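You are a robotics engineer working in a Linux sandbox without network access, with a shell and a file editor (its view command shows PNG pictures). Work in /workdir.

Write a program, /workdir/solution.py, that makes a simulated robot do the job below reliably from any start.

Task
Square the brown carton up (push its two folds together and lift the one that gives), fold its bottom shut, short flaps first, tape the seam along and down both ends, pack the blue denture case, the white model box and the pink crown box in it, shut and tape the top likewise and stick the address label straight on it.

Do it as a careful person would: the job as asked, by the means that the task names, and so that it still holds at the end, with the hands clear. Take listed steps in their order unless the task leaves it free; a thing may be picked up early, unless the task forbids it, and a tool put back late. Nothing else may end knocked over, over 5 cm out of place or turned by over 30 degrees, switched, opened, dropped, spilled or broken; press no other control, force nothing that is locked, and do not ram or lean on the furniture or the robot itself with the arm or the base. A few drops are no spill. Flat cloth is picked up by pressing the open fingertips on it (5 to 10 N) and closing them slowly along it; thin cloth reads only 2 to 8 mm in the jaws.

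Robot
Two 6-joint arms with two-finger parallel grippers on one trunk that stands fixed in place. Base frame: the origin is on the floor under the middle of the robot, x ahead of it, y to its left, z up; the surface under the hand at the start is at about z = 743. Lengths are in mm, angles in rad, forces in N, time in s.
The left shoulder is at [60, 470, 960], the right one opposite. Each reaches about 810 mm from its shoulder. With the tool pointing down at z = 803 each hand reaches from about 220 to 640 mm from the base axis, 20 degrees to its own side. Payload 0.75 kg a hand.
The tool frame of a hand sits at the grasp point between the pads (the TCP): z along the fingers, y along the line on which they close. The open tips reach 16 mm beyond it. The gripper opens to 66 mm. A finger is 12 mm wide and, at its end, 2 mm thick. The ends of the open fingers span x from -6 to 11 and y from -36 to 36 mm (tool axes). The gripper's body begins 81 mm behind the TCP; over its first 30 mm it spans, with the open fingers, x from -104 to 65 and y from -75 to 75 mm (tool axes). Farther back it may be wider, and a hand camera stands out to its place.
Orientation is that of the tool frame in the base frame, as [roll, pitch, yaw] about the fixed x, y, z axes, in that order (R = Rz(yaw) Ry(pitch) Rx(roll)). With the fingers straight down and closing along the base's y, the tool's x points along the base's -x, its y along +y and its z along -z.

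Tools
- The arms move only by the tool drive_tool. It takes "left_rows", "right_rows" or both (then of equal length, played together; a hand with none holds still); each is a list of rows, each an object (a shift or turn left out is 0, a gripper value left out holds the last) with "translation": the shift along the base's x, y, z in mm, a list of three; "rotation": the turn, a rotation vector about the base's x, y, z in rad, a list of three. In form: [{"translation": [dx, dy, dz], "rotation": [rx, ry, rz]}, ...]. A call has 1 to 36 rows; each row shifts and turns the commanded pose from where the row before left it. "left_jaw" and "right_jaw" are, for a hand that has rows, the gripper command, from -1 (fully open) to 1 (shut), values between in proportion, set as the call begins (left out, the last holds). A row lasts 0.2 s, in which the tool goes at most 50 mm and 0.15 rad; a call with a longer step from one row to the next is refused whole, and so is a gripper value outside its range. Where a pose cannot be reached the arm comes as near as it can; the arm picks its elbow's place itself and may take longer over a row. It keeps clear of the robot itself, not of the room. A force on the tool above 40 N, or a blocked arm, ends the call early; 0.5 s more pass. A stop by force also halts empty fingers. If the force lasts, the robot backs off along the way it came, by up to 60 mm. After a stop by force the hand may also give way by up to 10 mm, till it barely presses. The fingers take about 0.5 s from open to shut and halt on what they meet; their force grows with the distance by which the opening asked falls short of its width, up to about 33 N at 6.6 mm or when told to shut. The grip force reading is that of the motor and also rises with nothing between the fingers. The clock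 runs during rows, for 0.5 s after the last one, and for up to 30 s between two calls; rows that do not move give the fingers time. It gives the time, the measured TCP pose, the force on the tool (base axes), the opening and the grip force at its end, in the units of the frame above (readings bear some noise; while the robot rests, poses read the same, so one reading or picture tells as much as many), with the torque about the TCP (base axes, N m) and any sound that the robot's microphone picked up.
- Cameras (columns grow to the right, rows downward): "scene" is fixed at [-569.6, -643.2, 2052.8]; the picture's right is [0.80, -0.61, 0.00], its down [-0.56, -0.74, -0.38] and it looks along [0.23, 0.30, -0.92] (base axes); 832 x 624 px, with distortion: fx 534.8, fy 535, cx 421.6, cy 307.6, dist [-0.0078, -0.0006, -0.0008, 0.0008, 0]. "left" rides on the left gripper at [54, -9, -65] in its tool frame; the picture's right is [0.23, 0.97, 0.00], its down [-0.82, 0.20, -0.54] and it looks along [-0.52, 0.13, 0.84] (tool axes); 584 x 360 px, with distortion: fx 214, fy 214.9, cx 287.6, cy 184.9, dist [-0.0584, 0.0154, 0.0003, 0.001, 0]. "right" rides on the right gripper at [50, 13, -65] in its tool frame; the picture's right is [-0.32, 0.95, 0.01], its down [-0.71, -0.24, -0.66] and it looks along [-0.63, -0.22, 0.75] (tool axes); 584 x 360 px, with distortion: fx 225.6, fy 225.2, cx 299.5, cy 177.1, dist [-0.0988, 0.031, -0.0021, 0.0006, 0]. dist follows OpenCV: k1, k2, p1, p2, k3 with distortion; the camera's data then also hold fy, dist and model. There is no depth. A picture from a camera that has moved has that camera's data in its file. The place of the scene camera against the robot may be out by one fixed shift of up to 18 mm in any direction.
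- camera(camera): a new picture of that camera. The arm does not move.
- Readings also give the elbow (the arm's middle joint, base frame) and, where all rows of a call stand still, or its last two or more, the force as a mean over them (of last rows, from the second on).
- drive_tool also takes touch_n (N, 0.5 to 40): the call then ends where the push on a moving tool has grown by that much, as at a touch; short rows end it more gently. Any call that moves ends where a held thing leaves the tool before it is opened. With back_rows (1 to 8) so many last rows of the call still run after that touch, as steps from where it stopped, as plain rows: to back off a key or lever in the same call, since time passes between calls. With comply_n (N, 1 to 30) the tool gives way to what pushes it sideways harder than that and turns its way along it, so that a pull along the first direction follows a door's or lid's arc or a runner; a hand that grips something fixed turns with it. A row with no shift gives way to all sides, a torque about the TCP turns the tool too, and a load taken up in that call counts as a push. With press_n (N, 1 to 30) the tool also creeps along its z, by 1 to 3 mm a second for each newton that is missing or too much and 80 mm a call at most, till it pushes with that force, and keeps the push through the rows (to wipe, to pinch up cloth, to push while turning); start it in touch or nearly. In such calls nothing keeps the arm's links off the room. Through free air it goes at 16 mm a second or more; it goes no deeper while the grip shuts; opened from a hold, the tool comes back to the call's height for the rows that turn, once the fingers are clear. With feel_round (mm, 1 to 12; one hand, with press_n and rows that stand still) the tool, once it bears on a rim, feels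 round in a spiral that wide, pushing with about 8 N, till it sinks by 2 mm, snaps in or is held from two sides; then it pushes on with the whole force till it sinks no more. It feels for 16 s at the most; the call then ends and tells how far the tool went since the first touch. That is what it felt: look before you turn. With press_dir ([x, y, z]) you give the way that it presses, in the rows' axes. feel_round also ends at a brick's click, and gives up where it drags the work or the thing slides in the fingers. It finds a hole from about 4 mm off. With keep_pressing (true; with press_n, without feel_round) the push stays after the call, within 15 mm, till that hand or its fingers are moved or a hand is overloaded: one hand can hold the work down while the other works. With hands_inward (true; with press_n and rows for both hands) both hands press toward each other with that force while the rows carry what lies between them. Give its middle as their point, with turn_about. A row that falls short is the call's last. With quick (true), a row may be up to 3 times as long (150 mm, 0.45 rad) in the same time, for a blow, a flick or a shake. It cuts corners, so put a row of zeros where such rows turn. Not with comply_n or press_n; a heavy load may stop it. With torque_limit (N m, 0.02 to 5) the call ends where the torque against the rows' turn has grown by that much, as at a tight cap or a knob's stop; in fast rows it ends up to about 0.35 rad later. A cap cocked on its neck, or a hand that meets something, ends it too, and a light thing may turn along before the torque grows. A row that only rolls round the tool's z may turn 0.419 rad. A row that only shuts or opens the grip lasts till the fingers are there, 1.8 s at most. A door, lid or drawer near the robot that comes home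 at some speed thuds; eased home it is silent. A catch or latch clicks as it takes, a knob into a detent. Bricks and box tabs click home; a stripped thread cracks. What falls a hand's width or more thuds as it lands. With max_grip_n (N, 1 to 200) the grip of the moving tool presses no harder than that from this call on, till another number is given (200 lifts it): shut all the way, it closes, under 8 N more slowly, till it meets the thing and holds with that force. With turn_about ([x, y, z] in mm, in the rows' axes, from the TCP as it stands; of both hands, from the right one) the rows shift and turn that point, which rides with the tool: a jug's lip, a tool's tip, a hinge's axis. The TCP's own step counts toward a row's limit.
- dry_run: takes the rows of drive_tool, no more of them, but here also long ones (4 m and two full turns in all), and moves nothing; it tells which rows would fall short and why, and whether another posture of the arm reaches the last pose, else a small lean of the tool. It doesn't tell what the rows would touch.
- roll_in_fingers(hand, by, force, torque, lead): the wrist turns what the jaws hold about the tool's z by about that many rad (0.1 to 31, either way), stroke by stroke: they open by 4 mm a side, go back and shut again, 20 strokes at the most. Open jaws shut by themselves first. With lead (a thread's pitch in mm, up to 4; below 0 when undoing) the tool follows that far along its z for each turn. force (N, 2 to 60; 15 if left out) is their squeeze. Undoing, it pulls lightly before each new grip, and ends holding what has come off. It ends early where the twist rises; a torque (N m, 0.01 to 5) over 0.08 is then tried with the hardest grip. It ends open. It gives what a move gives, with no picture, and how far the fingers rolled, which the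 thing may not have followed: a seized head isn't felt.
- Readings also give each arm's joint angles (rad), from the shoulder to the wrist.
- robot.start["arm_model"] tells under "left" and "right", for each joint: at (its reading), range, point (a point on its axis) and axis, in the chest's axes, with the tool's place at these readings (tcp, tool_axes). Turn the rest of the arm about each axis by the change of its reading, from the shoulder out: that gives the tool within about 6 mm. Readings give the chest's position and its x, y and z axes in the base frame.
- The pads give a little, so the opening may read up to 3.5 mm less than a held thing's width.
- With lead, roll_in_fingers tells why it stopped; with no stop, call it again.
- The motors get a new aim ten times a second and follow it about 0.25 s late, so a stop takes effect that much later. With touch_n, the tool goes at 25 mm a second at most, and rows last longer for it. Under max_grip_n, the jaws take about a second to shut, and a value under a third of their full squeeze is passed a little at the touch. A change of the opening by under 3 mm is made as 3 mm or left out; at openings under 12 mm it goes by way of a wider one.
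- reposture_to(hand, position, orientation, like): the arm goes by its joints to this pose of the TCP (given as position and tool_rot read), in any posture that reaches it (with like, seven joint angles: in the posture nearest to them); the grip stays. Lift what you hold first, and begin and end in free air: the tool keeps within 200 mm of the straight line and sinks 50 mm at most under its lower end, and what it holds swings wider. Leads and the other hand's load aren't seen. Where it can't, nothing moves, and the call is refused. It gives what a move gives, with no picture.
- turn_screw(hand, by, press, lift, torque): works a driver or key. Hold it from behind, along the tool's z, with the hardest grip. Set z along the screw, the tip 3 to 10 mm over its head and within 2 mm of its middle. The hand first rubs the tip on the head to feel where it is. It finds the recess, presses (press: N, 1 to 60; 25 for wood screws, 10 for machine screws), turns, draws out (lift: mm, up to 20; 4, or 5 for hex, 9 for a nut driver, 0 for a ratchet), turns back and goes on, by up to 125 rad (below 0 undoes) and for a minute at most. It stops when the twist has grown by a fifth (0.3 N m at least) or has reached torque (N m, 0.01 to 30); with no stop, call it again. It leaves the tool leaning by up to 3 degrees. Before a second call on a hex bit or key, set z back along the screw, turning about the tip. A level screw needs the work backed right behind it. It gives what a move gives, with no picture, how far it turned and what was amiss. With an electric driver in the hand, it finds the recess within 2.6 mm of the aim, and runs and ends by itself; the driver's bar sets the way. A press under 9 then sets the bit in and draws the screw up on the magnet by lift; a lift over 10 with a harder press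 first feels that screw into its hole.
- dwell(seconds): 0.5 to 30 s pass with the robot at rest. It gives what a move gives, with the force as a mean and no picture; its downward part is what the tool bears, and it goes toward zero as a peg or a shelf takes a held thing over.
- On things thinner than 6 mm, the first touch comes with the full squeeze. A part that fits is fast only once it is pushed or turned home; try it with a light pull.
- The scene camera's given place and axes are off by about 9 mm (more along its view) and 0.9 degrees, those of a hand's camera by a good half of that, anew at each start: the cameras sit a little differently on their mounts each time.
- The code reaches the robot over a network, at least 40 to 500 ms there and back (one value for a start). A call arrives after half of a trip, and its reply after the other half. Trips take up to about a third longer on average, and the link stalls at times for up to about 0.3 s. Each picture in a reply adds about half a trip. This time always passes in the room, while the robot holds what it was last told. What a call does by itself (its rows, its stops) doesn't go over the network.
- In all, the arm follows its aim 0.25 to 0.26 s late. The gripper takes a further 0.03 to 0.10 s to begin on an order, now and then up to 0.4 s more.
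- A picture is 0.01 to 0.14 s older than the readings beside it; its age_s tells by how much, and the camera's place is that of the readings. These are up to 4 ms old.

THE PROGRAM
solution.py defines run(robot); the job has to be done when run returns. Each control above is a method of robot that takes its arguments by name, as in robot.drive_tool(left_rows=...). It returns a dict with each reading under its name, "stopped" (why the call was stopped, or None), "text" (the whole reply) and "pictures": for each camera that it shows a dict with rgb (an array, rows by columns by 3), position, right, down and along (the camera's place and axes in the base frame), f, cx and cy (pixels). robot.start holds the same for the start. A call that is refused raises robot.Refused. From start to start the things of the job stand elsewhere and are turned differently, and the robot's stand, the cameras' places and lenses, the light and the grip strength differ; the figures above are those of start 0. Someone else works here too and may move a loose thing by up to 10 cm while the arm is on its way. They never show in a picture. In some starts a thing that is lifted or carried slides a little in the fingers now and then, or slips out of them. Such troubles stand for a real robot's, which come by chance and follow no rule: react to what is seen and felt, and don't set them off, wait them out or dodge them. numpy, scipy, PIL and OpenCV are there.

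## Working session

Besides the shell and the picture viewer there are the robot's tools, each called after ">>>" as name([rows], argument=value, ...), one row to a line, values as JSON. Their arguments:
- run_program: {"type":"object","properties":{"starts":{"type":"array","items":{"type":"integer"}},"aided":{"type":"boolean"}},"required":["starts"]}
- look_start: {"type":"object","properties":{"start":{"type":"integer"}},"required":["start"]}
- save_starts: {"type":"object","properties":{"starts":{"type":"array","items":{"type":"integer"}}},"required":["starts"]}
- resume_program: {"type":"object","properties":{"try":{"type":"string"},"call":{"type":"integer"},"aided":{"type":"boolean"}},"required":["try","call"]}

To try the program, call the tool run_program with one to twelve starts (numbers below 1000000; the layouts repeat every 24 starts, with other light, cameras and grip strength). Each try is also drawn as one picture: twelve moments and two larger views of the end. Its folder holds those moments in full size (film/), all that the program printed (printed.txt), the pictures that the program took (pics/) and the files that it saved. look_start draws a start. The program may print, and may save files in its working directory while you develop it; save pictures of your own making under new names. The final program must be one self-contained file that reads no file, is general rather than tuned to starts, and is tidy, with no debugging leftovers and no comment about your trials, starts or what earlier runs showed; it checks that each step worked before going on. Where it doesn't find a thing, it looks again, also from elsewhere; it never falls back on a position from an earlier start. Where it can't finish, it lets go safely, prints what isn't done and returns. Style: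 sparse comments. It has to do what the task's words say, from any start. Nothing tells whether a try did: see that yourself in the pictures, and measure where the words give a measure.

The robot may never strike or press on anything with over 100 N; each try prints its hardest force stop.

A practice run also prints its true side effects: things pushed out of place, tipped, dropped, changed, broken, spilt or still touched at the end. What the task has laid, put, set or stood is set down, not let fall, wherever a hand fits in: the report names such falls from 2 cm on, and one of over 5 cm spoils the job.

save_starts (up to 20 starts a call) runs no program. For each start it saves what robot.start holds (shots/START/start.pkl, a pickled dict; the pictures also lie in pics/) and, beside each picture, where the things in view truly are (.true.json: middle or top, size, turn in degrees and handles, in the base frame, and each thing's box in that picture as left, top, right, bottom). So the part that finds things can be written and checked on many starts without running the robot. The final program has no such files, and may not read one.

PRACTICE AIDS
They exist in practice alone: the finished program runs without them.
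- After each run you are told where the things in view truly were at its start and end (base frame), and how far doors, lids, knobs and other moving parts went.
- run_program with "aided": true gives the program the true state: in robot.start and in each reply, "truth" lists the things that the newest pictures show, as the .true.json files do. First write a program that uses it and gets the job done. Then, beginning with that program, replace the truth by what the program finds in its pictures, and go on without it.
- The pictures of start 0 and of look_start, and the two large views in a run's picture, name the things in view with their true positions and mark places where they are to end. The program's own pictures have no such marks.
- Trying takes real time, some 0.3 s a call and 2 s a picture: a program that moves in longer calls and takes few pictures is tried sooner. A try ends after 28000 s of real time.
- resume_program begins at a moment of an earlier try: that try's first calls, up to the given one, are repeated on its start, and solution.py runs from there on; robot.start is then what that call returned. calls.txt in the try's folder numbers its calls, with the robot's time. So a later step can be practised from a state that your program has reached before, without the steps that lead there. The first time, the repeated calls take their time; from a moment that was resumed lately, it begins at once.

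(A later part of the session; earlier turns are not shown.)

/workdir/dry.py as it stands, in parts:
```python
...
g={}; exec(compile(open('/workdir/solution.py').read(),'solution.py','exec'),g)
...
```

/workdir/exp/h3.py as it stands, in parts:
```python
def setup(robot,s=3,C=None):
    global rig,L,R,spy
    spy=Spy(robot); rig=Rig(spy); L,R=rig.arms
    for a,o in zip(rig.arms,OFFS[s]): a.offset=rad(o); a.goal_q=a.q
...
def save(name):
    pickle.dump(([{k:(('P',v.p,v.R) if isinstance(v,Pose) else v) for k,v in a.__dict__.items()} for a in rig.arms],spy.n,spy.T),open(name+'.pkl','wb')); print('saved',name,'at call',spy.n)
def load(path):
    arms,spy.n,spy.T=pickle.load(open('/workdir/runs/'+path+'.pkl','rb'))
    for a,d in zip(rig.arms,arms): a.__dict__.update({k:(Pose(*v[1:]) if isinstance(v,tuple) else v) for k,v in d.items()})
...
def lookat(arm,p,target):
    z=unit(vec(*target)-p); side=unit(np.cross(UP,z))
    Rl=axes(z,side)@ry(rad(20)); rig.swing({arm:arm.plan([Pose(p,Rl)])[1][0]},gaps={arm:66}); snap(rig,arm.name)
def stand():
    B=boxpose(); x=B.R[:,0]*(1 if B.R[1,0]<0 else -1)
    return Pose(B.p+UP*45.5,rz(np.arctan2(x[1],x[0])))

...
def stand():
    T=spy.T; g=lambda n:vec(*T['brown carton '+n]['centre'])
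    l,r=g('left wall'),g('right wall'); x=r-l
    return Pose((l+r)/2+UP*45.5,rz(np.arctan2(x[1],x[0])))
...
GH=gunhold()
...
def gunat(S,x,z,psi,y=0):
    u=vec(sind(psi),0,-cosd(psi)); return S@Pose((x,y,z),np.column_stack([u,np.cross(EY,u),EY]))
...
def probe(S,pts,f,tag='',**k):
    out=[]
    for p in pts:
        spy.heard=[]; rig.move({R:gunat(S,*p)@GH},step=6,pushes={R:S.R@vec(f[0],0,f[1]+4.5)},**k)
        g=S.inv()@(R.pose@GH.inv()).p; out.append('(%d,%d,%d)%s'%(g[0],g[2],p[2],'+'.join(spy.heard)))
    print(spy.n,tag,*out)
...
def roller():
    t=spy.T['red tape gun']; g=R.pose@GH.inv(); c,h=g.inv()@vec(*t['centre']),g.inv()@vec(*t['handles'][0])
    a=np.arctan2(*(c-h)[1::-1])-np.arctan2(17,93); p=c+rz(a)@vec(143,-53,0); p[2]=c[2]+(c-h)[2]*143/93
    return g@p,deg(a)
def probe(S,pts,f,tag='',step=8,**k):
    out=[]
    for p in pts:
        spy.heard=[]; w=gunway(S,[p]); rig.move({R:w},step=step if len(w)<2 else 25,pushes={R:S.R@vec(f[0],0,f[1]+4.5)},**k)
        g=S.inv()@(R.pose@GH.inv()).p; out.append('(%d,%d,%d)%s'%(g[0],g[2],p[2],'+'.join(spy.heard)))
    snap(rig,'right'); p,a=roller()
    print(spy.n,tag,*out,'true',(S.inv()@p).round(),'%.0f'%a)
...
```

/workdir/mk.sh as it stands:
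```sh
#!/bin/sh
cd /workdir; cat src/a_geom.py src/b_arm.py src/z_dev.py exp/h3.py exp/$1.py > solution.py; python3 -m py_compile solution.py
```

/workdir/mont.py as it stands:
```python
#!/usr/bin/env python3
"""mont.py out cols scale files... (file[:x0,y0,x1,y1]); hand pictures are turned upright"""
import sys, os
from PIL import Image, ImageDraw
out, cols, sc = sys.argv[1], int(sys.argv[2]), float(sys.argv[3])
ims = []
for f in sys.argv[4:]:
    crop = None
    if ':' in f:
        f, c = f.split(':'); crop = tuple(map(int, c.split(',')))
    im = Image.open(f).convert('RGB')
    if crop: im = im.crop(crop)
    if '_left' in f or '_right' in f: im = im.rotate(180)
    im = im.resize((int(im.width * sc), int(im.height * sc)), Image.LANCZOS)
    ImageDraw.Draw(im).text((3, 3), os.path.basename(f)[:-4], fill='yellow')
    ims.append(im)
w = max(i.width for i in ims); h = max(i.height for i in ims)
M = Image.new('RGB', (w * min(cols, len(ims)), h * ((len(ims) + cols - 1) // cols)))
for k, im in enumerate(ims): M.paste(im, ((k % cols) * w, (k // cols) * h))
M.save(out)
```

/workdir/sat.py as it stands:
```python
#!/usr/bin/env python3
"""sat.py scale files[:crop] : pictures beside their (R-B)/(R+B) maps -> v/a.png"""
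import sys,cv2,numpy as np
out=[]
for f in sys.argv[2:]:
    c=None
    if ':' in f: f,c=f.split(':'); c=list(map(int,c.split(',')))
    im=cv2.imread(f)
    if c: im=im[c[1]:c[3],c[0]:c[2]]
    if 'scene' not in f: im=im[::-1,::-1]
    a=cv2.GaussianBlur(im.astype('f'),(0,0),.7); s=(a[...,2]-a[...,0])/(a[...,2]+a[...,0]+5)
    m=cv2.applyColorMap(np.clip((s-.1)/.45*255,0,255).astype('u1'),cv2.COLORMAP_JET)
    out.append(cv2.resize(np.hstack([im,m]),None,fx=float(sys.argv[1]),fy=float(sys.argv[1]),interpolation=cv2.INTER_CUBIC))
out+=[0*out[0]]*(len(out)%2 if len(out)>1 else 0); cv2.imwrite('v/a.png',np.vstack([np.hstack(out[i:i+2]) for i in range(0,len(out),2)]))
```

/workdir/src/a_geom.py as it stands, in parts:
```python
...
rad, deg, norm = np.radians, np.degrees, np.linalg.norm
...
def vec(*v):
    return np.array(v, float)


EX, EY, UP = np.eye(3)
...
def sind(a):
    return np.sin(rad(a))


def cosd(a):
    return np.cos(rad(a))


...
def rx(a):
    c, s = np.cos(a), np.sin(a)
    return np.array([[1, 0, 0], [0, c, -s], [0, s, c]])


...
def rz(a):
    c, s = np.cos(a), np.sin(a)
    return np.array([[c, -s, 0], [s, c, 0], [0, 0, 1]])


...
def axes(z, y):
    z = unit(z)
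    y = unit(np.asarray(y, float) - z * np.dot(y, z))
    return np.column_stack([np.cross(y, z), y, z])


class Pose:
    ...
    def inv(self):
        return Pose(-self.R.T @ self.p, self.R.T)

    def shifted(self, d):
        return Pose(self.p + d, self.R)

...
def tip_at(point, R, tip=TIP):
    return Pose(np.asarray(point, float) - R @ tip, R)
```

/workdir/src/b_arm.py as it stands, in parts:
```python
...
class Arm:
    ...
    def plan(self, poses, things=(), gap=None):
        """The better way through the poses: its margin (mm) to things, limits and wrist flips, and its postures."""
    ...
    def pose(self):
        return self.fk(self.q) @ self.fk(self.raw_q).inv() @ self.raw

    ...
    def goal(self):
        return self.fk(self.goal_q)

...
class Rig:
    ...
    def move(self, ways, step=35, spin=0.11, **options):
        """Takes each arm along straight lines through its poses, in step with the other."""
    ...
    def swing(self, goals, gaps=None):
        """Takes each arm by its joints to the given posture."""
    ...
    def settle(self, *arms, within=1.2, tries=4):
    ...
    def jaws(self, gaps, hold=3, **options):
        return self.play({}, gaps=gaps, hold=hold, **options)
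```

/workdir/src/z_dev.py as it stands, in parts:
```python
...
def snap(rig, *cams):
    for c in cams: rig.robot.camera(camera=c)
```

View /workdir/v/a.png

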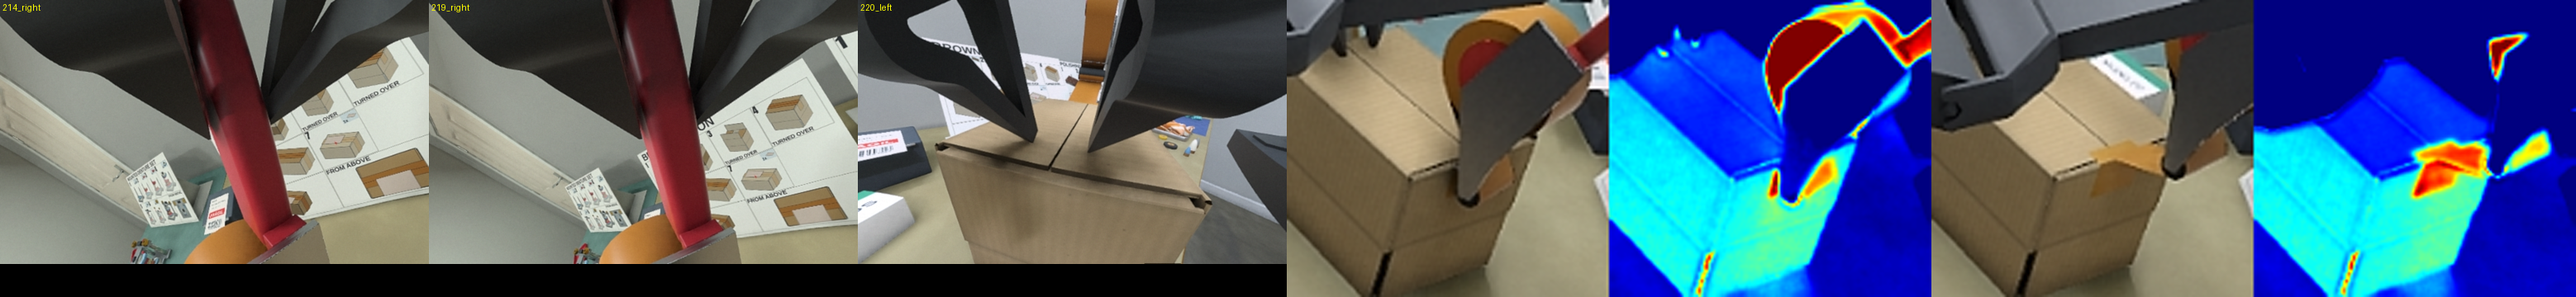

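```bash
cd /workdir && cat > exp/e30.py <<'E'
def run(robot):
    global GH
    setup(robot); load('056_start3/a'); S=Pose((411,-29,903),rz(rad(-61))); GH=Pose(*pickle.load(open('/workdir/runs/044_start3/gh.pkl','rb')))
    def info():
        t=spy.T['red tape gun']; g=R.pose@GH.inv(); print('    lag',(S.R.T@(R.aim.p-R.raw.p)).round(),'F',(S.R.T@R.force).round(),'w axis',(100*S.R.T@g.R[:,2]).round(),t['yaw'],t['tilt'],t.get('size'))
    probe(S,[(114,-25,-85)],(-2,0),'soft'); info()
    probe(S,[(114,-3,-85)],(-2,0),'up'); info()
    for f in (3,4,5,6,7,8,10,12):
        probe(S,[(114,-3,-85)],(-f,0),'wall %g'%f,hold=4); info()
        if spy.heard: break
    print(spy.T['red tape gun'])
    snap(rig,'scene')
E
./mk.sh e30 && D=dry python3 dry.py | cut -c1-200 | head -5
```

```text
164 soft (114,-25,-85) true [116.   8. -58.] -11
    lag [-48.  19.  50.] F [10.  3. -7.] w axis [ -0. 100.  -0.] 121.0 93 [307.0, 125.0, 58.0]
165 up (113,-3,-85) true [116.   8. -58.] -11
    lag [-48.  19.  28.] F [10.  3. -7.] w axis [ -0. 100.  -0.] 121.0 93 [307.0, 125.0, 58.0]
166 wall 3 (113,-3,-85) true [116.   8. -58.] -11
```

>>> resume_program(try="056_start3", call=163, aided=true)

```text
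start 3: the program ran to its end; ended at 282 s after 9 calls; force stops 0; side effects: wj carton back bottom is still touched; wj carton front bottom is still touched; wj gun is still touched; picture: runs/057_start3/film.png
truly, at the start (base frame, mm): brown carton middle [384.0, -32.0, 743.0], turned -72.0 degrees; blue denture case middle [373.0, 136.0, 761.0], turned 132.0 degrees; brown carton inside top [347.0, -44.0, 815.0], turned -72.0 degrees; white model box middle [559.0, 181.0, 765.0], turned -59.0 degrees; pink crown box middle [458.0, 172.0, 754.0], turned 147.0 degrees; address label middle [696.0, 163.0, 816.0], turned -87.0 degrees; brown carton back bottom flap middle [351.0, -190.0, 752.0], turned to 0.0 degrees (shut 90.0, open 0.0); brown carton front bottom flap middle [307.0, -57.0, 743.0], turned to 0.0 degrees (shut 90.0, open 0.0); brown carton left bottom flap middle [301.0, -28.0, 749.0], turned to 0.0 degrees (shut 90.0, open 0.0); brown carton back wall middle [428.0, -164.0, 752.0], turned to 178.0 degrees (shut 90.0, open 0.0); brown carton left wall middle [375.0, -3.0, 749.0], turned to 2.0 degrees (shut 90.0, open 0.0); brown carton right bottom flap middle [365.0, -217.0, 745.0], turned to -0.0 degrees (shut 90.0, open 0.0); brown carton left top flap middle [448.0, 21.0, 749.0], turned to 0.0 degrees (shut 90.0, open 0.0); brown carton right wall middle [438.0, -193.0, 745.0], turned to 2.0 degrees (shut 90.0, open 0.0); brown carton back top flap middle [506.0, -139.0, 752.0], turned to 0.0 degrees (shut 90.0, open 0.0); brown carton front top flap middle [461.0, -6.0, 743.0], turned to 0.0 degrees (shut 90.0, open 0.0)
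truly, at the end (base frame, mm): brown carton middle [349.0, -63.0, 858.0], turned -61.0 degrees; brown carton inside top [412.0, -29.0, 897.0], turned -61.0 degrees; white model box middle [559.0, 181.0, 765.0], turned -59.0 degrees; address label middle [696.0, 163.0, 816.0], turned -87.0 degrees; brown carton left bottom flap middle [380.0, 29.0, 899.0], turned to 90.0 degrees (shut 90.0, open 0.0); brown carton left wall middle [363.0, 61.0, 858.0], turned to 89.8 degrees (shut 90.0, open 0.0); brown carton back bottom flap middle [444.0, -11.0, 903.0], turned to 90.3 degrees (shut 90.0, open 0.0); brown carton front bottom flap middle [381.0, -46.0, 903.0], turned to 90.3 degrees (shut 90.0, open 0.0); brown carton back wall middle [475.0, 6.0, 858.0], turned to 90.2 degrees (shut 90.0, open 0.0); red tape gun middle [533.0, -242.0, 942.0], turned 120.0 degrees; brown carton left top flap middle [363.0, 61.0, 780.0], turned to -0.0 degrees (shut 90.0, open 0.0); brown carton right bottom flap middle [444.0, -87.0, 899.0], turned to 90.0 degrees (shut 90.0, open 0.0); brown carton back top flap middle [474.0, 5.0, 776.0], turned to 1.7 degrees (shut 90.0, open 0.0); brown carton front top flap middle [350.0, -63.0, 776.0], turned to 0.5 degrees (shut 90.0, open 0.0); brown carton right wall middle [462.0, -118.0, 858.0], turned to 89.8 degrees (shut 90.0, open 0.0); brown carton right top flap middle [461.0, -118.0, 780.0], turned to 0.2 degrees (shut 90.0, open 0.0)
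truly, parts that move: brown carton back bottom flap turns from 90 (shut) to 0 (open) degrees: 0 at the start, 0 to 90.3 on the way, 90.3 at the end; brown carton front bottom flap turns from 90 (shut) to 0 (open) degrees: 0 at the start, 0 to 90.3 on the way, 90.3 at the end; brown carton left bottom flap turns from 90 (shut) to 0 (open) degrees: 0 at the start, 0 to 90 on the way, 90 at the end; brown carton back wall turns from 90 (shut) to 0 (open) degrees: 178 at the start, 90.2 to 178 on the way, 90.2 at the end; brown carton left wall turns from 90 (shut) to 0 (open) degrees: 2 at the start, 2 to 89.8 on the way, 89.8 at the end; brown carton right bottom flap turns from 90 (shut) to 0 (open) degrees: -0 at the start, -0 to 90 on the way, 90 at the end; brown carton left top flap turns from 90 (shut) to 0 (open) degrees: 0 at the start, 0 to 0 on the way, -0 at the end; brown carton right wall turns from 90 (shut) to 0 (open) degrees: 2 at the start, 2 to 89.8 on the way, 89.8 at the end
165 soft (109,-31,-85) true [115.   2. -61.] -5
    lag [-2.  2. 14.] F [ 2.  2. -2.] w axis [ -1. 100.   0.] 120.0 93 [307.0, 125.0, 58.0]
167 up (110,-12,-85) true [115.   1. -40.] -5
    lag [-3.  2. 31.] F [ 7.  7. -9.] w axis [ -1. 100.  -1.] 120.0 93 [307.0, 125.0, 58.0]
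169 wall 3 (110,-11,-85) true [115.   1. -40.] -5
    lag [-12.   4.  30.] F [ 5.  3. -9.] w axis [ -1. 100.  -1.] 120.0 93 [307.0, 125.0, 58.0]
171 wall 4 (110,-11,-85)rip true [115.   1. -40.] -5
    lag [-17.   5.  29.] F [ 6.  4. -8.] w axis [ -1. 100.  -1.] 120.0 93 [307.0, 125.0, 58.0]
{'name': 'red tape gun', 'centre': [533.0, -242.0, 942.0], 'size': [307.0, 125.0, 58.0], 'yaw': 120.0, 'tilt': 93, 'foot_top_z': [849.0, 1035.0], 'handles': [[580.0, -324.0, 943.0]]}
```

```bash
cd /workdir && cat > exp/e31.py <<'E'
def run(robot):
    global GH
    setup(robot); load('047_start3/a'); S=Pose((411,-29,903),rz(rad(-61))); GH=Pose(*pickle.load(open('/workdir/runs/044_start3/gh.pkl','rb')))
    fit=(lambda:0) if 'dry' in os.environ.get('D','') else regrip
    def go(x,y,z,roll=0,yaw=0,f=0,psi=-28,step=8,hold=0):
        spy.heard=[]; rig.move({R:gunat(S@Pose((x,y,z),rx(rad(roll))@rz(rad(yaw))),0,0,psi)@GH},step=step,pushes={R:UP*(4.5-f)},hold=hold); return spy.heard
    def cut():
        go(70,0,60,step=20); print('cut',go(190,0,70,step=25))
    def rep(tag):
        snap(rig,'right'); print(tag,(S.inv()@roller()[0]).round(),(100*S.R.T@(R.pose@GH.inv()).R[:,2]).round())
    for name,vals in (('y',(30,24,20,16,12,8,4)),('y',(-30,-24,-20,-16,-12,-8)),('roll',(-12,-8,-6,-4,-3,-2,-1,0)),('yaw',(25,18,12,8,4,0))):
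        for i,v in enumerate(vals):
            k=dict(y=0); k[name]=v
            if i==0: go(60,z=30,step=20,**k)
            h=go(60,z=11+abs(k.get('roll',0))*.4,f=4,hold=3,**k)
            if h: rep((name,v,h)); break
        cut()
    go(90,0,25,step=20); print(go(90,0,11,f=4,hold=2)); print('rev',go(60,0,11,f=4),go(30,0,11,f=4)); rep('rev'); snap(rig,'scene')
E
./mk.sh e31 && D=dry python3 dry.py | cut -c1-200 | head -20
```

```text
cut []
cut []
cut []
cut []
[]
rev [] []
rev [38. -9. 34.] [  0. 100.   0.]
```

>>> resume_program(try="047_start3", call=150, aided=true)

```text
start 3: the program ran to its end; ended at 308 s after 33 calls; force stops 0; side effects: wj carton back bottom is still touched; wj carton front bottom is still touched; wj gun is still touched; picture: runs/058_start3/film.png
truly, at the start (base frame, mm): brown carton middle [384.0, -32.0, 743.0], turned -72.0 degrees; blue denture case middle [373.0, 136.0, 761.0], turned 132.0 degrees; brown carton inside top [347.0, -44.0, 815.0], turned -72.0 degrees; white model box middle [559.0, 181.0, 765.0], turned -59.0 degrees; pink crown box middle [458.0, 172.0, 754.0], turned 147.0 degrees; address label middle [696.0, 163.0, 816.0], turned -87.0 degrees; brown carton back bottom flap middle [351.0, -190.0, 752.0], turned to 0.0 degrees (shut 90.0, open 0.0); brown carton front bottom flap middle [307.0, -57.0, 743.0], turned to 0.0 degrees (shut 90.0, open 0.0); brown carton left bottom flap middle [301.0, -28.0, 749.0], turned to 0.0 degrees (shut 90.0, open 0.0); brown carton back wall middle [428.0, -164.0, 752.0], turned to 178.0 degrees (shut 90.0, open 0.0); brown carton left wall middle [375.0, -3.0, 749.0], turned to 2.0 degrees (shut 90.0, open 0.0); brown carton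 right bottom flap middle [365.0, -217.0, 745.0], turned to -0.0 degrees (shut 90.0, open 0.0); brown carton left top flap middle [448.0, 21.0, 749.0], turned to 0.0 degrees (shut 90.0, open 0.0); brown carton right wall middle [438.0, -193.0, 745.0], turned to 2.0 degrees (shut 90.0, open 0.0); brown carton back top flap middle [506.0, -139.0, 752.0], turned to 0.0 degrees (shut 90.0, open 0.0); brown carton front top flap middle [461.0, -6.0, 743.0], turned to 0.0 degrees (shut 90.0, open 0.0)
truly, at the end (base frame, mm): brown carton middle [350.0, -63.0, 858.0], turned -61.0 degrees; brown carton inside top [412.0, -29.0, 897.0], turned -61.0 degrees; white model box middle [559.0, 181.0, 765.0], turned -59.0 degrees; address label middle [696.0, 163.0, 816.0], turned -87.0 degrees; brown carton left bottom flap middle [381.0, 29.0, 899.0], turned to 90.0 degrees (shut 90.0, open 0.0); brown carton left wall middle [364.0, 61.0, 858.0], turned to 89.8 degrees (shut 90.0, open 0.0); brown carton back bottom flap middle [444.0, -11.0, 903.0], turned to 90.3 degrees (shut 90.0, open 0.0); brown carton front bottom flap middle [381.0, -46.0, 903.0], turned to 90.3 degrees (shut 90.0, open 0.0); brown carton back wall middle [476.0, 6.0, 858.0], turned to 90.2 degrees (shut 90.0, open 0.0); red tape gun middle [435.0, -78.0, 1066.0], turned 125.0 degrees; brown carton left top flap middle [364.0, 61.0, 780.0], turned to -0.0 degrees (shut 90.0, open 0.0); brown carton right bottom flap middle [445.0, -87.0, 899.0], turned to 90.0 degrees (shut 90.0, open 0.0); brown carton front top flap middle [350.0, -63.0, 776.0], turned to 0.2 degrees (shut 90.0, open 0.0); brown carton right wall middle [462.0, -118.0, 858.0], turned to 89.8 degrees (shut 90.0, open 0.0); brown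 carton right top flap middle [462.0, -118.0, 780.0], turned to 0.2 degrees (shut 90.0, open 0.0); label feeder middle [722.0, 164.0, 779.0], turned -87.0 degrees
truly, parts that move: brown carton back bottom flap turns from 90 (shut) to 0 (open) degrees: 0 at the start, 0 to 90.3 on the way, 90.3 at the end; brown carton front bottom flap turns from 90 (shut) to 0 (open) degrees: 0 at the start, 0 to 90.3 on the way, 90.3 at the end; brown carton left bottom flap turns from 90 (shut) to 0 (open) degrees: 0 at the start, 0 to 90 on the way, 90 at the end; brown carton back wall turns from 90 (shut) to 0 (open) degrees: 178 at the start, 90.2 to 178 on the way, 90.2 at the end; brown carton left wall turns from 90 (shut) to 0 (open) degrees: 2 at the start, 2 to 89.8 on the way, 89.8 at the end; brown carton right bottom flap turns from 90 (shut) to 0 (open) degrees: -0 at the start, -0 to 90 on the way, 90 at the end; brown carton left top flap turns from 90 (shut) to 0 (open) degrees: 0 at the start, 0 to 0 on the way, -0 at the end; brown carton right wall turns from 90 (shut) to 0 (open) degrees: 2 at the start, 2 to 89.8 on the way, 89.8 at the end
('y', 20, ['rip']) [60. 10. 12.] [  0. 100.   1.]
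cut ['snap']
cut []
('roll', -12, ['rip']) [ 59. -12.  15.] [ -0.  98. -21.]
cut ['snap']
('yaw', 18, ['rip']) [ 63. -11.  12.] [-31.  95.   0.]
cut ['snap']
['rip']
rev ['rip'] ['rip']
rev [ 34. -11.  12.] [  1. 100.   1.]
```

```bash
cd /workdir
P=runs/058_start3/pics; ./sat.py 3 $(ls $P/*scene.png | tail -1):560,215,690,335; cp v/a.png v/b.png; ls runs/00[3-6]_start*/pics/*.png | wc -l; ls runs | head -12; python3 - <<'E'
import json,glob
for s in range(24):
    T={}
    for f in glob.glob(f'/workdir/shots/{s}/**/*.true.json',recursive=True):
        d=json.load(open(f)); d=d['things'] if isinstance(d,dict) and 'things' in d else d
        for t in d: T[t['name']]=t
    if s==0: print(list(T))
    print(s,*[(T[n]['centre'],T[n]['yaw'],T[n]['size']) if n in T else None for n in ('address label','label feeder')])
E
```

```text
188
003_start0
004_start0
005_start3
006_start0
006_start3
006_start9
007_start3
008_start3
009_start3
010_start3
011_start3
012_start3
['brown carton', 'blue denture case', 'brown carton inside', 'white model box', 'pink crown box', 'address label', 'brown carton back wall', 'brown carton back top flap', 'brown carton back bottom flap', 'new pink lower denture', 'brown carton front top flap', 'brown carton left top flap', 'brown carton left wall', 'red tape gun', 'brown carton front bottom flap', 'brown carton left bottom flap']
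0 ([598.0, 67.0, 819.0], -82.0, [76.0, 114.0, 0.0]) None
1 ([619.0, 74.0, 819.0], -82.0, [76.0, 114.0, 0.0]) None
2 ([517.0, 247.0, 807.0], -84.0, [76.0, 114.0, 0.0]) ([543.0, 250.0, 770.0], -84.0, [120.0, 118.0, 75.0])
3 ([696.0, 163.0, 816.0], -87.0, [76.0, 114.0, 0.0]) None
4 ([661.0, 187.0, 817.0], -86.0, [76.0, 114.0, 0.0]) None
5 ([688.0, 146.0, 821.0], -74.0, [76.0, 114.0, 0.0]) ([713.0, 153.0, 783.0], -74.0, [120.0, 118.0, 75.0])
6 ([586.0, -42.0, 816.0], -101.0, [76.0, 114.0, 0.0]) None
7 ([605.0, 56.0, 808.0], -91.0, [76.0, 114.0, 0.0]) None
8 ([641.0, 130.0, 810.0], -93.0, [76.0, 114.0, 0.0]) None
9 ([669.0, 135.0, 825.0], -97.0, [76.0, 114.0, 0.0]) None
10 ([595.0, 197.0, 805.0], -59.0, [76.0, 114.0, 0.0]) ([618.0, 211.0, 768.0], -59.0, [120.0, 118.0, 75.0])
11 ([596.0, -44.0, 820.0], -100.0, [76.0, 114.0, 0.0]) None
12 ([528.0, -30.0, 817.0], -87.0, [76.0, 114.0, 0.0]) ([554.0, -28.0, 779.0], -87.0, [120.0, 118.0, 75.0])
13 ([599.0, 110.0, 818.0], -95.0, [76.0, 114.0, 0.0]) ([625.0, 108.0, 780.0], -95.0, [120.0, 118.0, 75.0])
14 ([513.0, 159.0, 813.0], -86.0, [76.0, 114.0, 0.0]) ([538.0, 161.0, 775.0], -86.0, [120.0, 118.0, 75.0])
15 ([588.0, 301.0, 805.0], -80.0, [76.0, 114.0, 0.0]) None
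16 ([628.0, 91.0, 823.0], -108.0, [76.0, 114.0, 0.0]) None
17 ([571.0, 59.0, 809.0], -74.0, [76.0, 114.0, 0.0]) None
18 ([624.0, 180.0, 818.0], -94.0, [76.0, 114.0, 0.0]) ([650.0, 178.0, 781.0], -94.0, [120.0, 118.0, 75.0])
19 ([649.0, 194.0, 818.0], -55.0, [76.0, 114.0, 0.0]) None
20 ([548.0, 149.0, 818.0], -76.0, [76.0, 114.0, 0.0]) None
21 ([633.0, 148.0, 815.0], -113.0, [76.0, 114.0, 0.0]) None
22 ([691.0, 229.0, 805.0], -100.0, [76.0, 114.0, 0.0]) None
23 ([633.0, 153.0, 810.0], -87.0, [76.0, 114.0, 0.0]) ([659.0, 155.0, 772.0], -87.0, [120.0, 118.0, 75.0])
```

```bash
cd /workdir && cat ortho.py lay.py | head -70; python3 - <<'E'
import json,glob,numpy as np
out=[]
for f in glob.glob('/workdir/runs/00[3-6]_start*/pics/*.json'):
    if 'true' in f or 'scene' in f: continue
    d=json.load(open(f)); s=int(f.split('start')[1].split('/')[0])
    lab={0:(598,67,819),3:(696,163,816),9:(669,135,825)}[s]
    if 'position' not in d: print(d.keys()); break
    v=np.array(lab)-d['position']; n=np.linalg.norm(v)
    if v@np.array(d['along'])/n>.8: out.append((round(n),f))
print(sorted(out)[:8])
E
```

```text
import pickle,sys,numpy as np,cv2
from lay import things
ss=eval(sys.argv[1]);k=float(sys.argv[2]);cols=int(sys.argv[3]);out=[]
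for s in ss:
    st=pickle.load(open(f'shots/{s}/start.pkl','rb'));p=st['pictures']['scene'];T=things(s)
    z=[t['foot_top_z'][0] for n,t in T.items() if n in('pink crown box','white model box','blue denture case')][0]
    Y,X=np.meshgrid(np.arange(550,-750,-1/k),np.arange(900,100,-1/k))
    P=np.stack([X,Y,0*X+z],-1)-p['position'];c=P@np.array([p['right'],p['down'],p['along']]).T
    u=c[...,0]/c[...,2]*p['f']+p['cx'];v=c[...,1]/c[...,2]*p['f']+p['cy']
    im=cv2.remap(np.array(p['rgb'])[...,::-1],u.astype('f'),v.astype('f'),cv2.INTER_CUBIC)
    cv2.drawMarker(im,(int(550*k),int(500*k)),(0,0,255),0,14);cv2.putText(im,str(s),(5,20),0,.7,(0,255,255),2);out.append(im)
cv2.imwrite('v/a.png',np.vstack([np.hstack(out[i:i+cols]) for i in range(0,len(out),cols)]))
import json,glob,sys,pickle,numpy as np
from PIL import Image,ImageDraw
def things(s):
    T={}
    for f in glob.glob(f'shots/{s}/pics/*.true.json'):
        for t in json.load(open(f))['things']: T[t['name']]=t
    return T
if __name__=='__main__':
    ss=eval(sys.argv[1]); W,H=330,215;k=.25;cols=5
    M=Image.new('RGB',(W*cols,H*((len(ss)+cols-1)//cols)),'white');d=ImageDraw.Draw(M)
    for i,s in enumerate(ss):
        ox,oy=(i%cols)*W,(i//cols)*H
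        P=lambda x,y:(ox+W/2-(y+50)*k,oy+H-5-(x-40)*k)
        d.rectangle([ox,oy,ox+W,oy+H],outline='gray');d.text((ox+3,oy+3),str(s),fill='black')
        for y in(470,-470): d.ellipse([*P(75,y+15),*P(45,y-15)],fill='black')
        d.line([P(155,550),P(155,-550)],fill='black');d.line([P(100,0),P(800,0)],fill='#ccc');d.line([P(400,500),P(400,-500)],fill='#ccc')
        for n,t in things(s).items():
            if 'size' not in t or 'centre' not in t: continue
            c=np.array(t['centre'][:2]);a=np.radians(t.get('yaw',0));u=np.array([np.cos(a),np.sin(a)]);v=np.array([-u[1],u[0]]);sx,sy=t['size'][:2]
            col={'brown carton':'brown','blue denture case':'blue','white model box':'green','pink crown box':'magenta','address label':'black','red tape gun':'red'}.get(n,'#aaa')
            if n=='brown carton':
                c=c+70*u;sx=340
                d.polygon([P(*(c+u*a_*sx/2+v*b_*231/2)) for a_,b_ in((1,1),(1,-1),(-1,-1),(-1,1))],outline=col)
            if abs(c[1]+50)>640 or c[0]>880: continue
            if 'leaflet' in n: sy=sy*abs(np.cos(np.radians(t.get('tilt',0))))
            d.polygon([P(*(c+u*a_*sx/2+v*b_*sy/2)) for a_,b_ in((1,1),(1,-1),(-1,-1),(-1,1))],outline=col)
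    M.save('v/a.png')
[(163, '/workdir/runs/003_start0/pics/006_left.json'), (203, '/workdir/runs/003_start0/pics/010_left.json'), (219, '/workdir/runs/003_start0/pics/013_left.json'), (244, '/workdir/runs/006_start9/pics/052_left.json'), (249, '/workdir/runs/003_start0/pics/003_left.json'), (303, '/workdir/runs/006_start9/pics/117_left.json'), (311, '/workdir/runs/006_start9/pics/093_left.json'), (318, '/workdir/runs/006_start0/pics/089_left.json')]
```

```bash
cd /workdir && ./mont.py v/b.png 3 1 runs/003_start0/pics/006_left.png runs/003_start0/pics/010_left.png runs/003_start0/pics/013_left.png runs/006_start9/pics/052_left.png runs/006_start9/pics/117_left.png runs/006_start9/pics/093_left.png; python3 ortho.py "list(range(24))" 0.33 4
```

```text
(no output)
```

View /workdir/v/b.png

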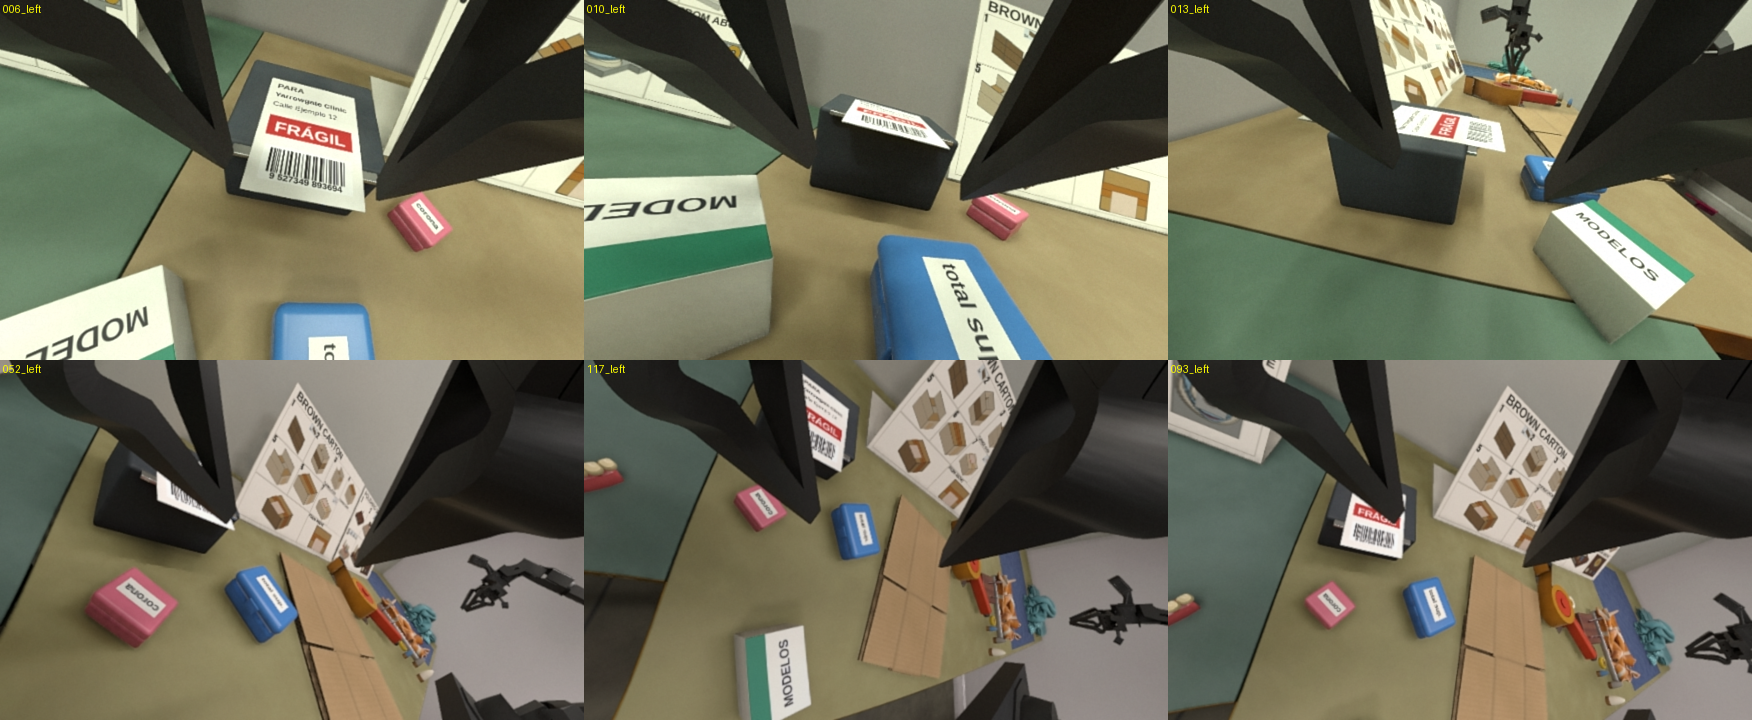

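View /workdir/v/a.png

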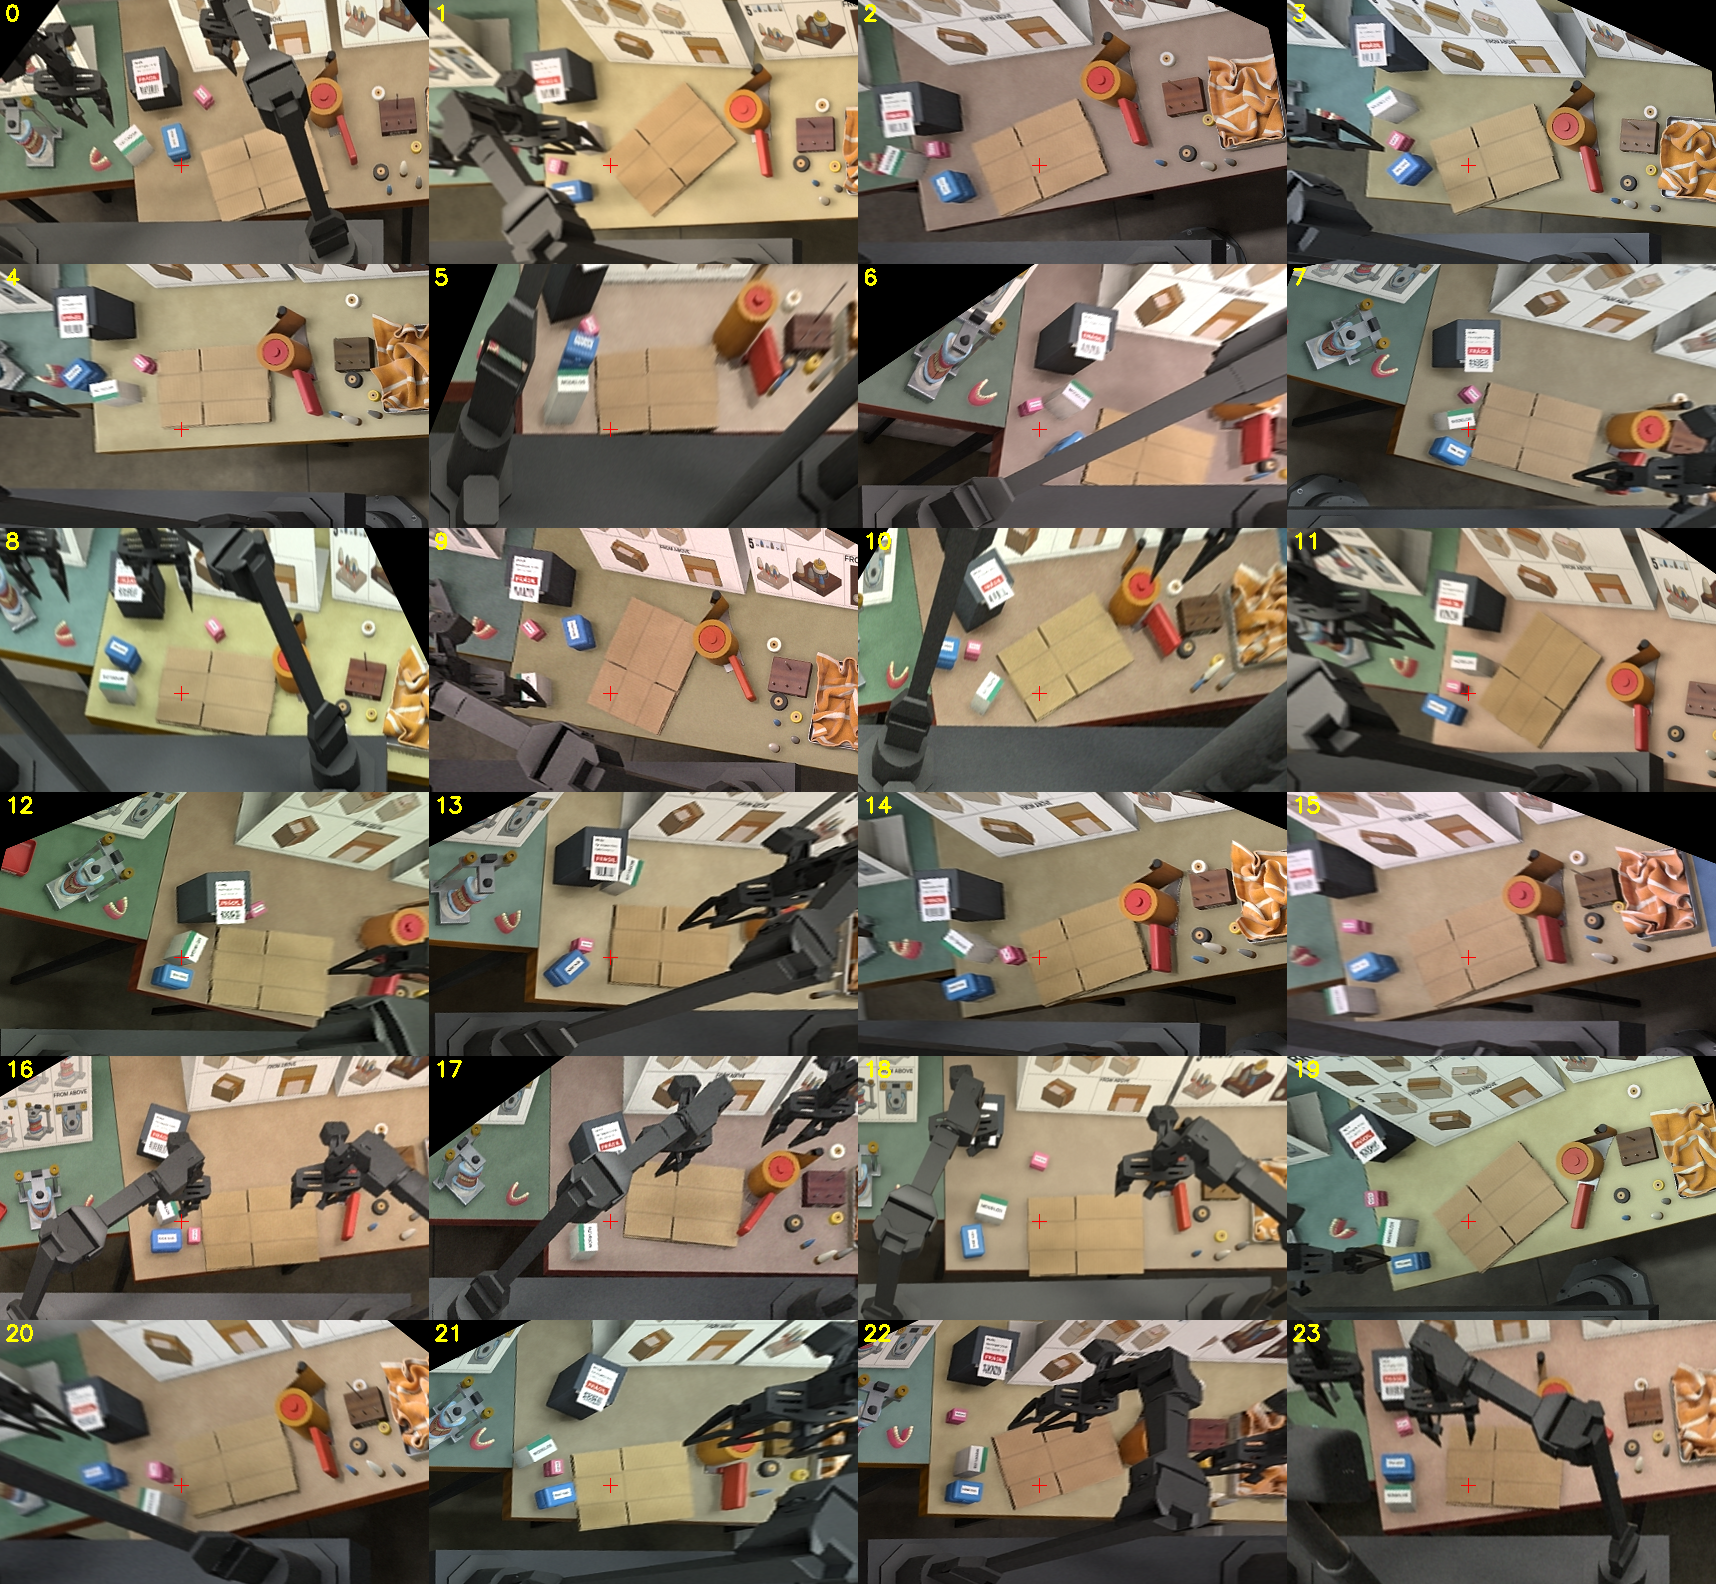

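```bash
cd /workdir && ls runs/003_start0/pics/*.png runs/004_start0/pics/*.png | tr '\n' ' ' | sed 's#runs/##g; s#_start0/pics##g'; ./mont.py v/b.png 6 0.45 $(ls runs/003_start0/pics/*[tf].png | grep -v scene| head -18)
```

```text
003/000_left.png 003/000_right.png 003/000_scene.png 003/002_right.png 003/003_left.png 003/005_right.png 003/006_left.png 003/009_right.png 003/010_left.png 003/012_right.png 003/013_left.png 003/016_right.png 003/018_right.png 003/022_right.png 003/025_scene.png 004/000_left.png 004/000_right.png 004/000_scene.png 004/002_right.png 004/004_right.png 004/007_right.png 004/009_right.png 004/012_left.png 004/014_left.png 004/017_left.png 004/019_left.png 
```

View /workdir/v/b.png

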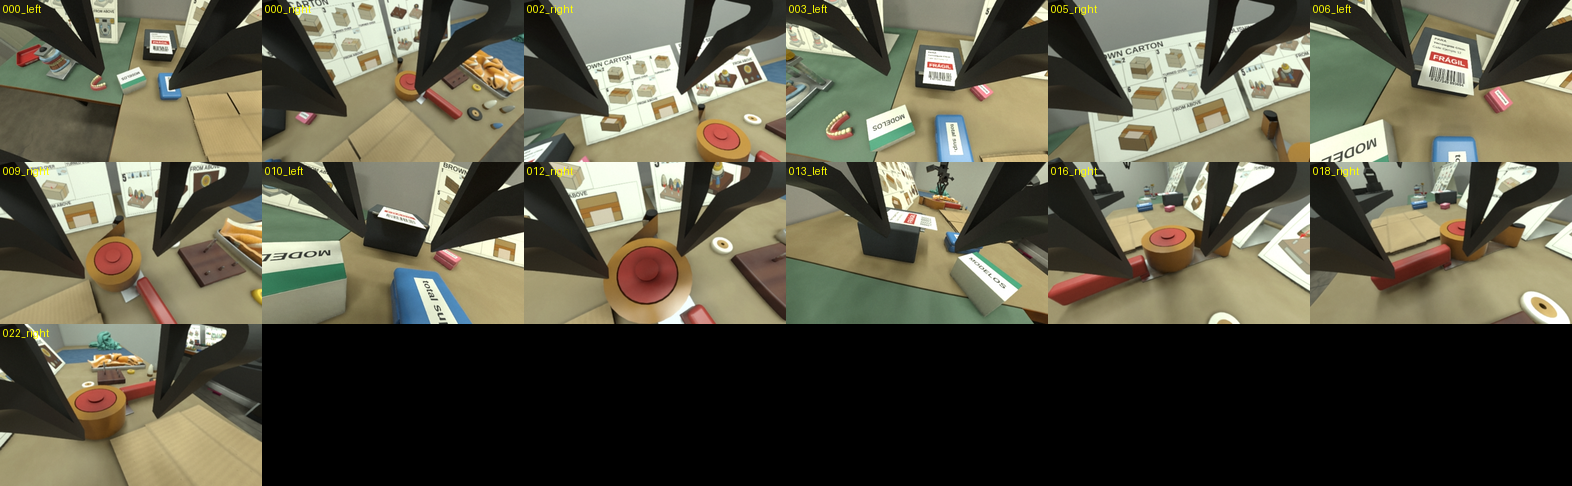

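```bash
cd /workdir && ./mont.py v/b.png 1 2.4 runs/003_start0/pics/005_right.png
```

```text
(no output)
```

View /workdir/v/b.png

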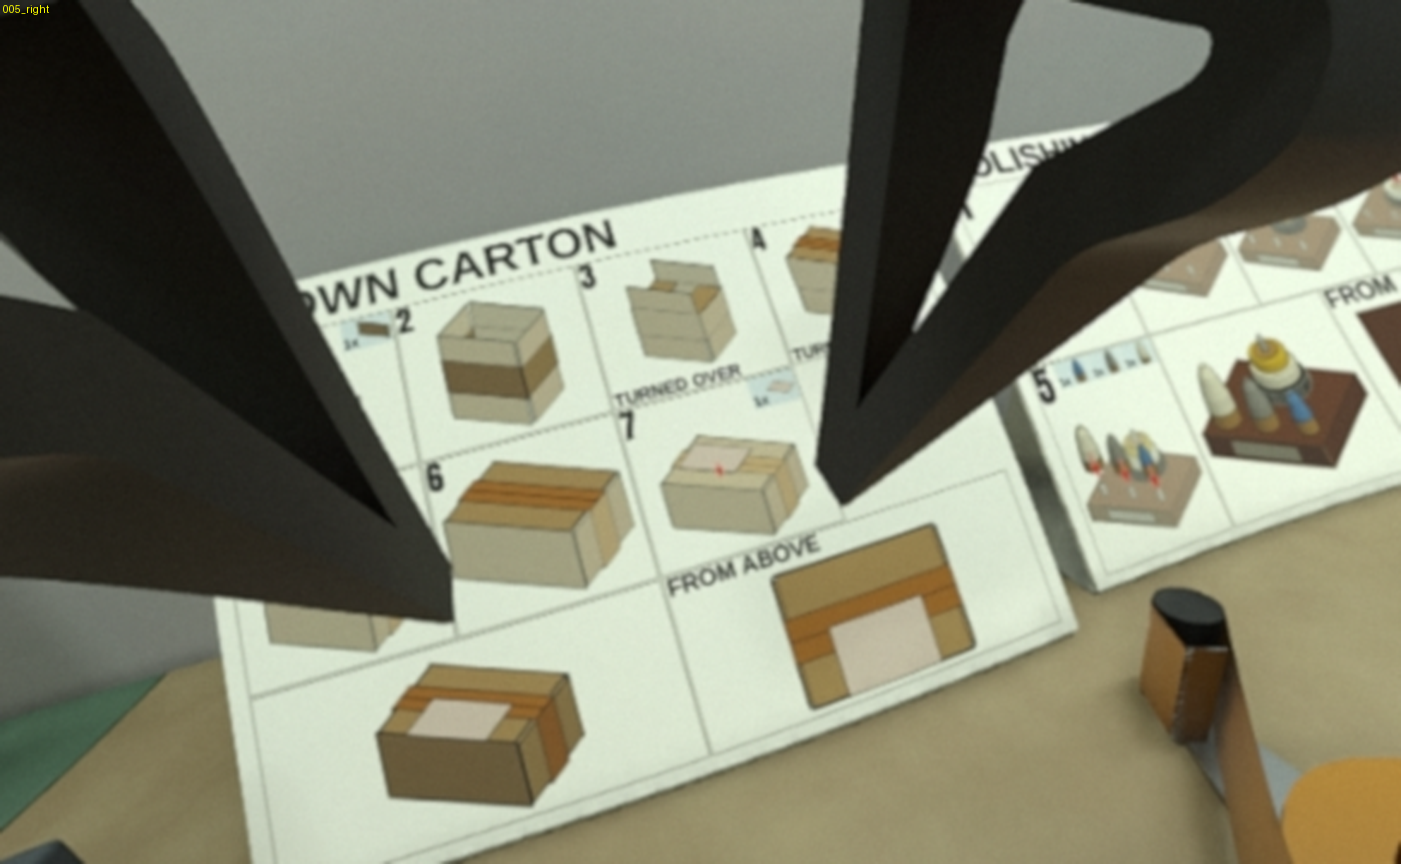

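```bash
cd /workdir && cat > exp/e32.py <<'E'
def lab(tag):
    t=spy.T['address label']; print(spy.n,tag,(L.pose.p-L.goal.p).round(),L.force.round(),L.width,'address label' in spy.now,{k:v for k,v in t.items() if k!='name'},spy.heard); spy.heard=[]
def LP(F,x,z,p=35,k=1):
    zz=vec(cosd(p),0,-sind(p)); return F@tip_at((x,0,z),axes(zz,k*vec(sind(p),0,cosd(p))))
def run(robot):
    setup(robot); load('054_start3/g'); S=stand()
    F=Pose((696,163,816),rz(rad(3)))@Pose((-57,0,0))
    lookat(R,vec(560,-40,980),vec(650,160,850))
    rig.move({L:L.goal.shifted(UP*60)})
    rig.swing({L:L.plan([LP(F,-40,80),LP(F,-15,0),LP(F,15,0),LP(F,15,120)])[1][0]},gaps={L:26})
    rig.move({L:LP(F,-15,0)}); rig.settle(L); snap(rig,'left'); rig.move({L:LP(F,14,0)},step=6); rig.settle(L); snap(rig,'left'); lab('at'); save('a')
    rig.jaws({L:0},hold=4); snap(rig,'right'); lab('shut')
    for x,z in ((16,15),(22,40),(35,75),(35,130)):
        rig.move({L:LP(F,x,z)},step=6,hold=1); snap(rig,'right'); lab((x,z))
    snap(rig,'left'); save('b')
E
./mk.sh e32 && D=dry python3 dry.py | cut -c1-120 | head -20
```

```text
197 at [-0. -0. -0.] [ 2. -5.  0.] 65.7 False {'centre': [696.0, 163.0, 816.0], 'size': [76.0, 114.0, 0.0], 'yaw': -87.0
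saved a at call 197
198 shut [-0. -0. -0.] [ 2. -5.  0.] 65.7 False {'centre': [696.0, 163.0, 816.0], 'size': [76.0, 114.0, 0.0], 'yaw': -87
199 (16, 15) [-0. -0. -0.] [ 2. -5.  0.] 65.7 False {'centre': [696.0, 163.0, 816.0], 'size': [76.0, 114.0, 0.0], 'yaw':
200 (22, 40) [ 0. -0.  0.] [ 2. -5.  0.] 65.7 False {'centre': [696.0, 163.0, 816.0], 'size': [76.0, 114.0, 0.0], 'yaw':
201 (35, 75) [ 0. -0.  0.] [ 2. -5.  0.] 65.7 False {'centre': [696.0, 163.0, 816.0], 'size': [76.0, 114.0, 0.0], 'yaw':
202 (35, 130) [0. 0. 0.] [ 2. -5.  0.] 65.7 False {'centre': [696.0, 163.0, 816.0], 'size': [76.0, 114.0, 0.0], 'yaw': -
saved b at call 203
```

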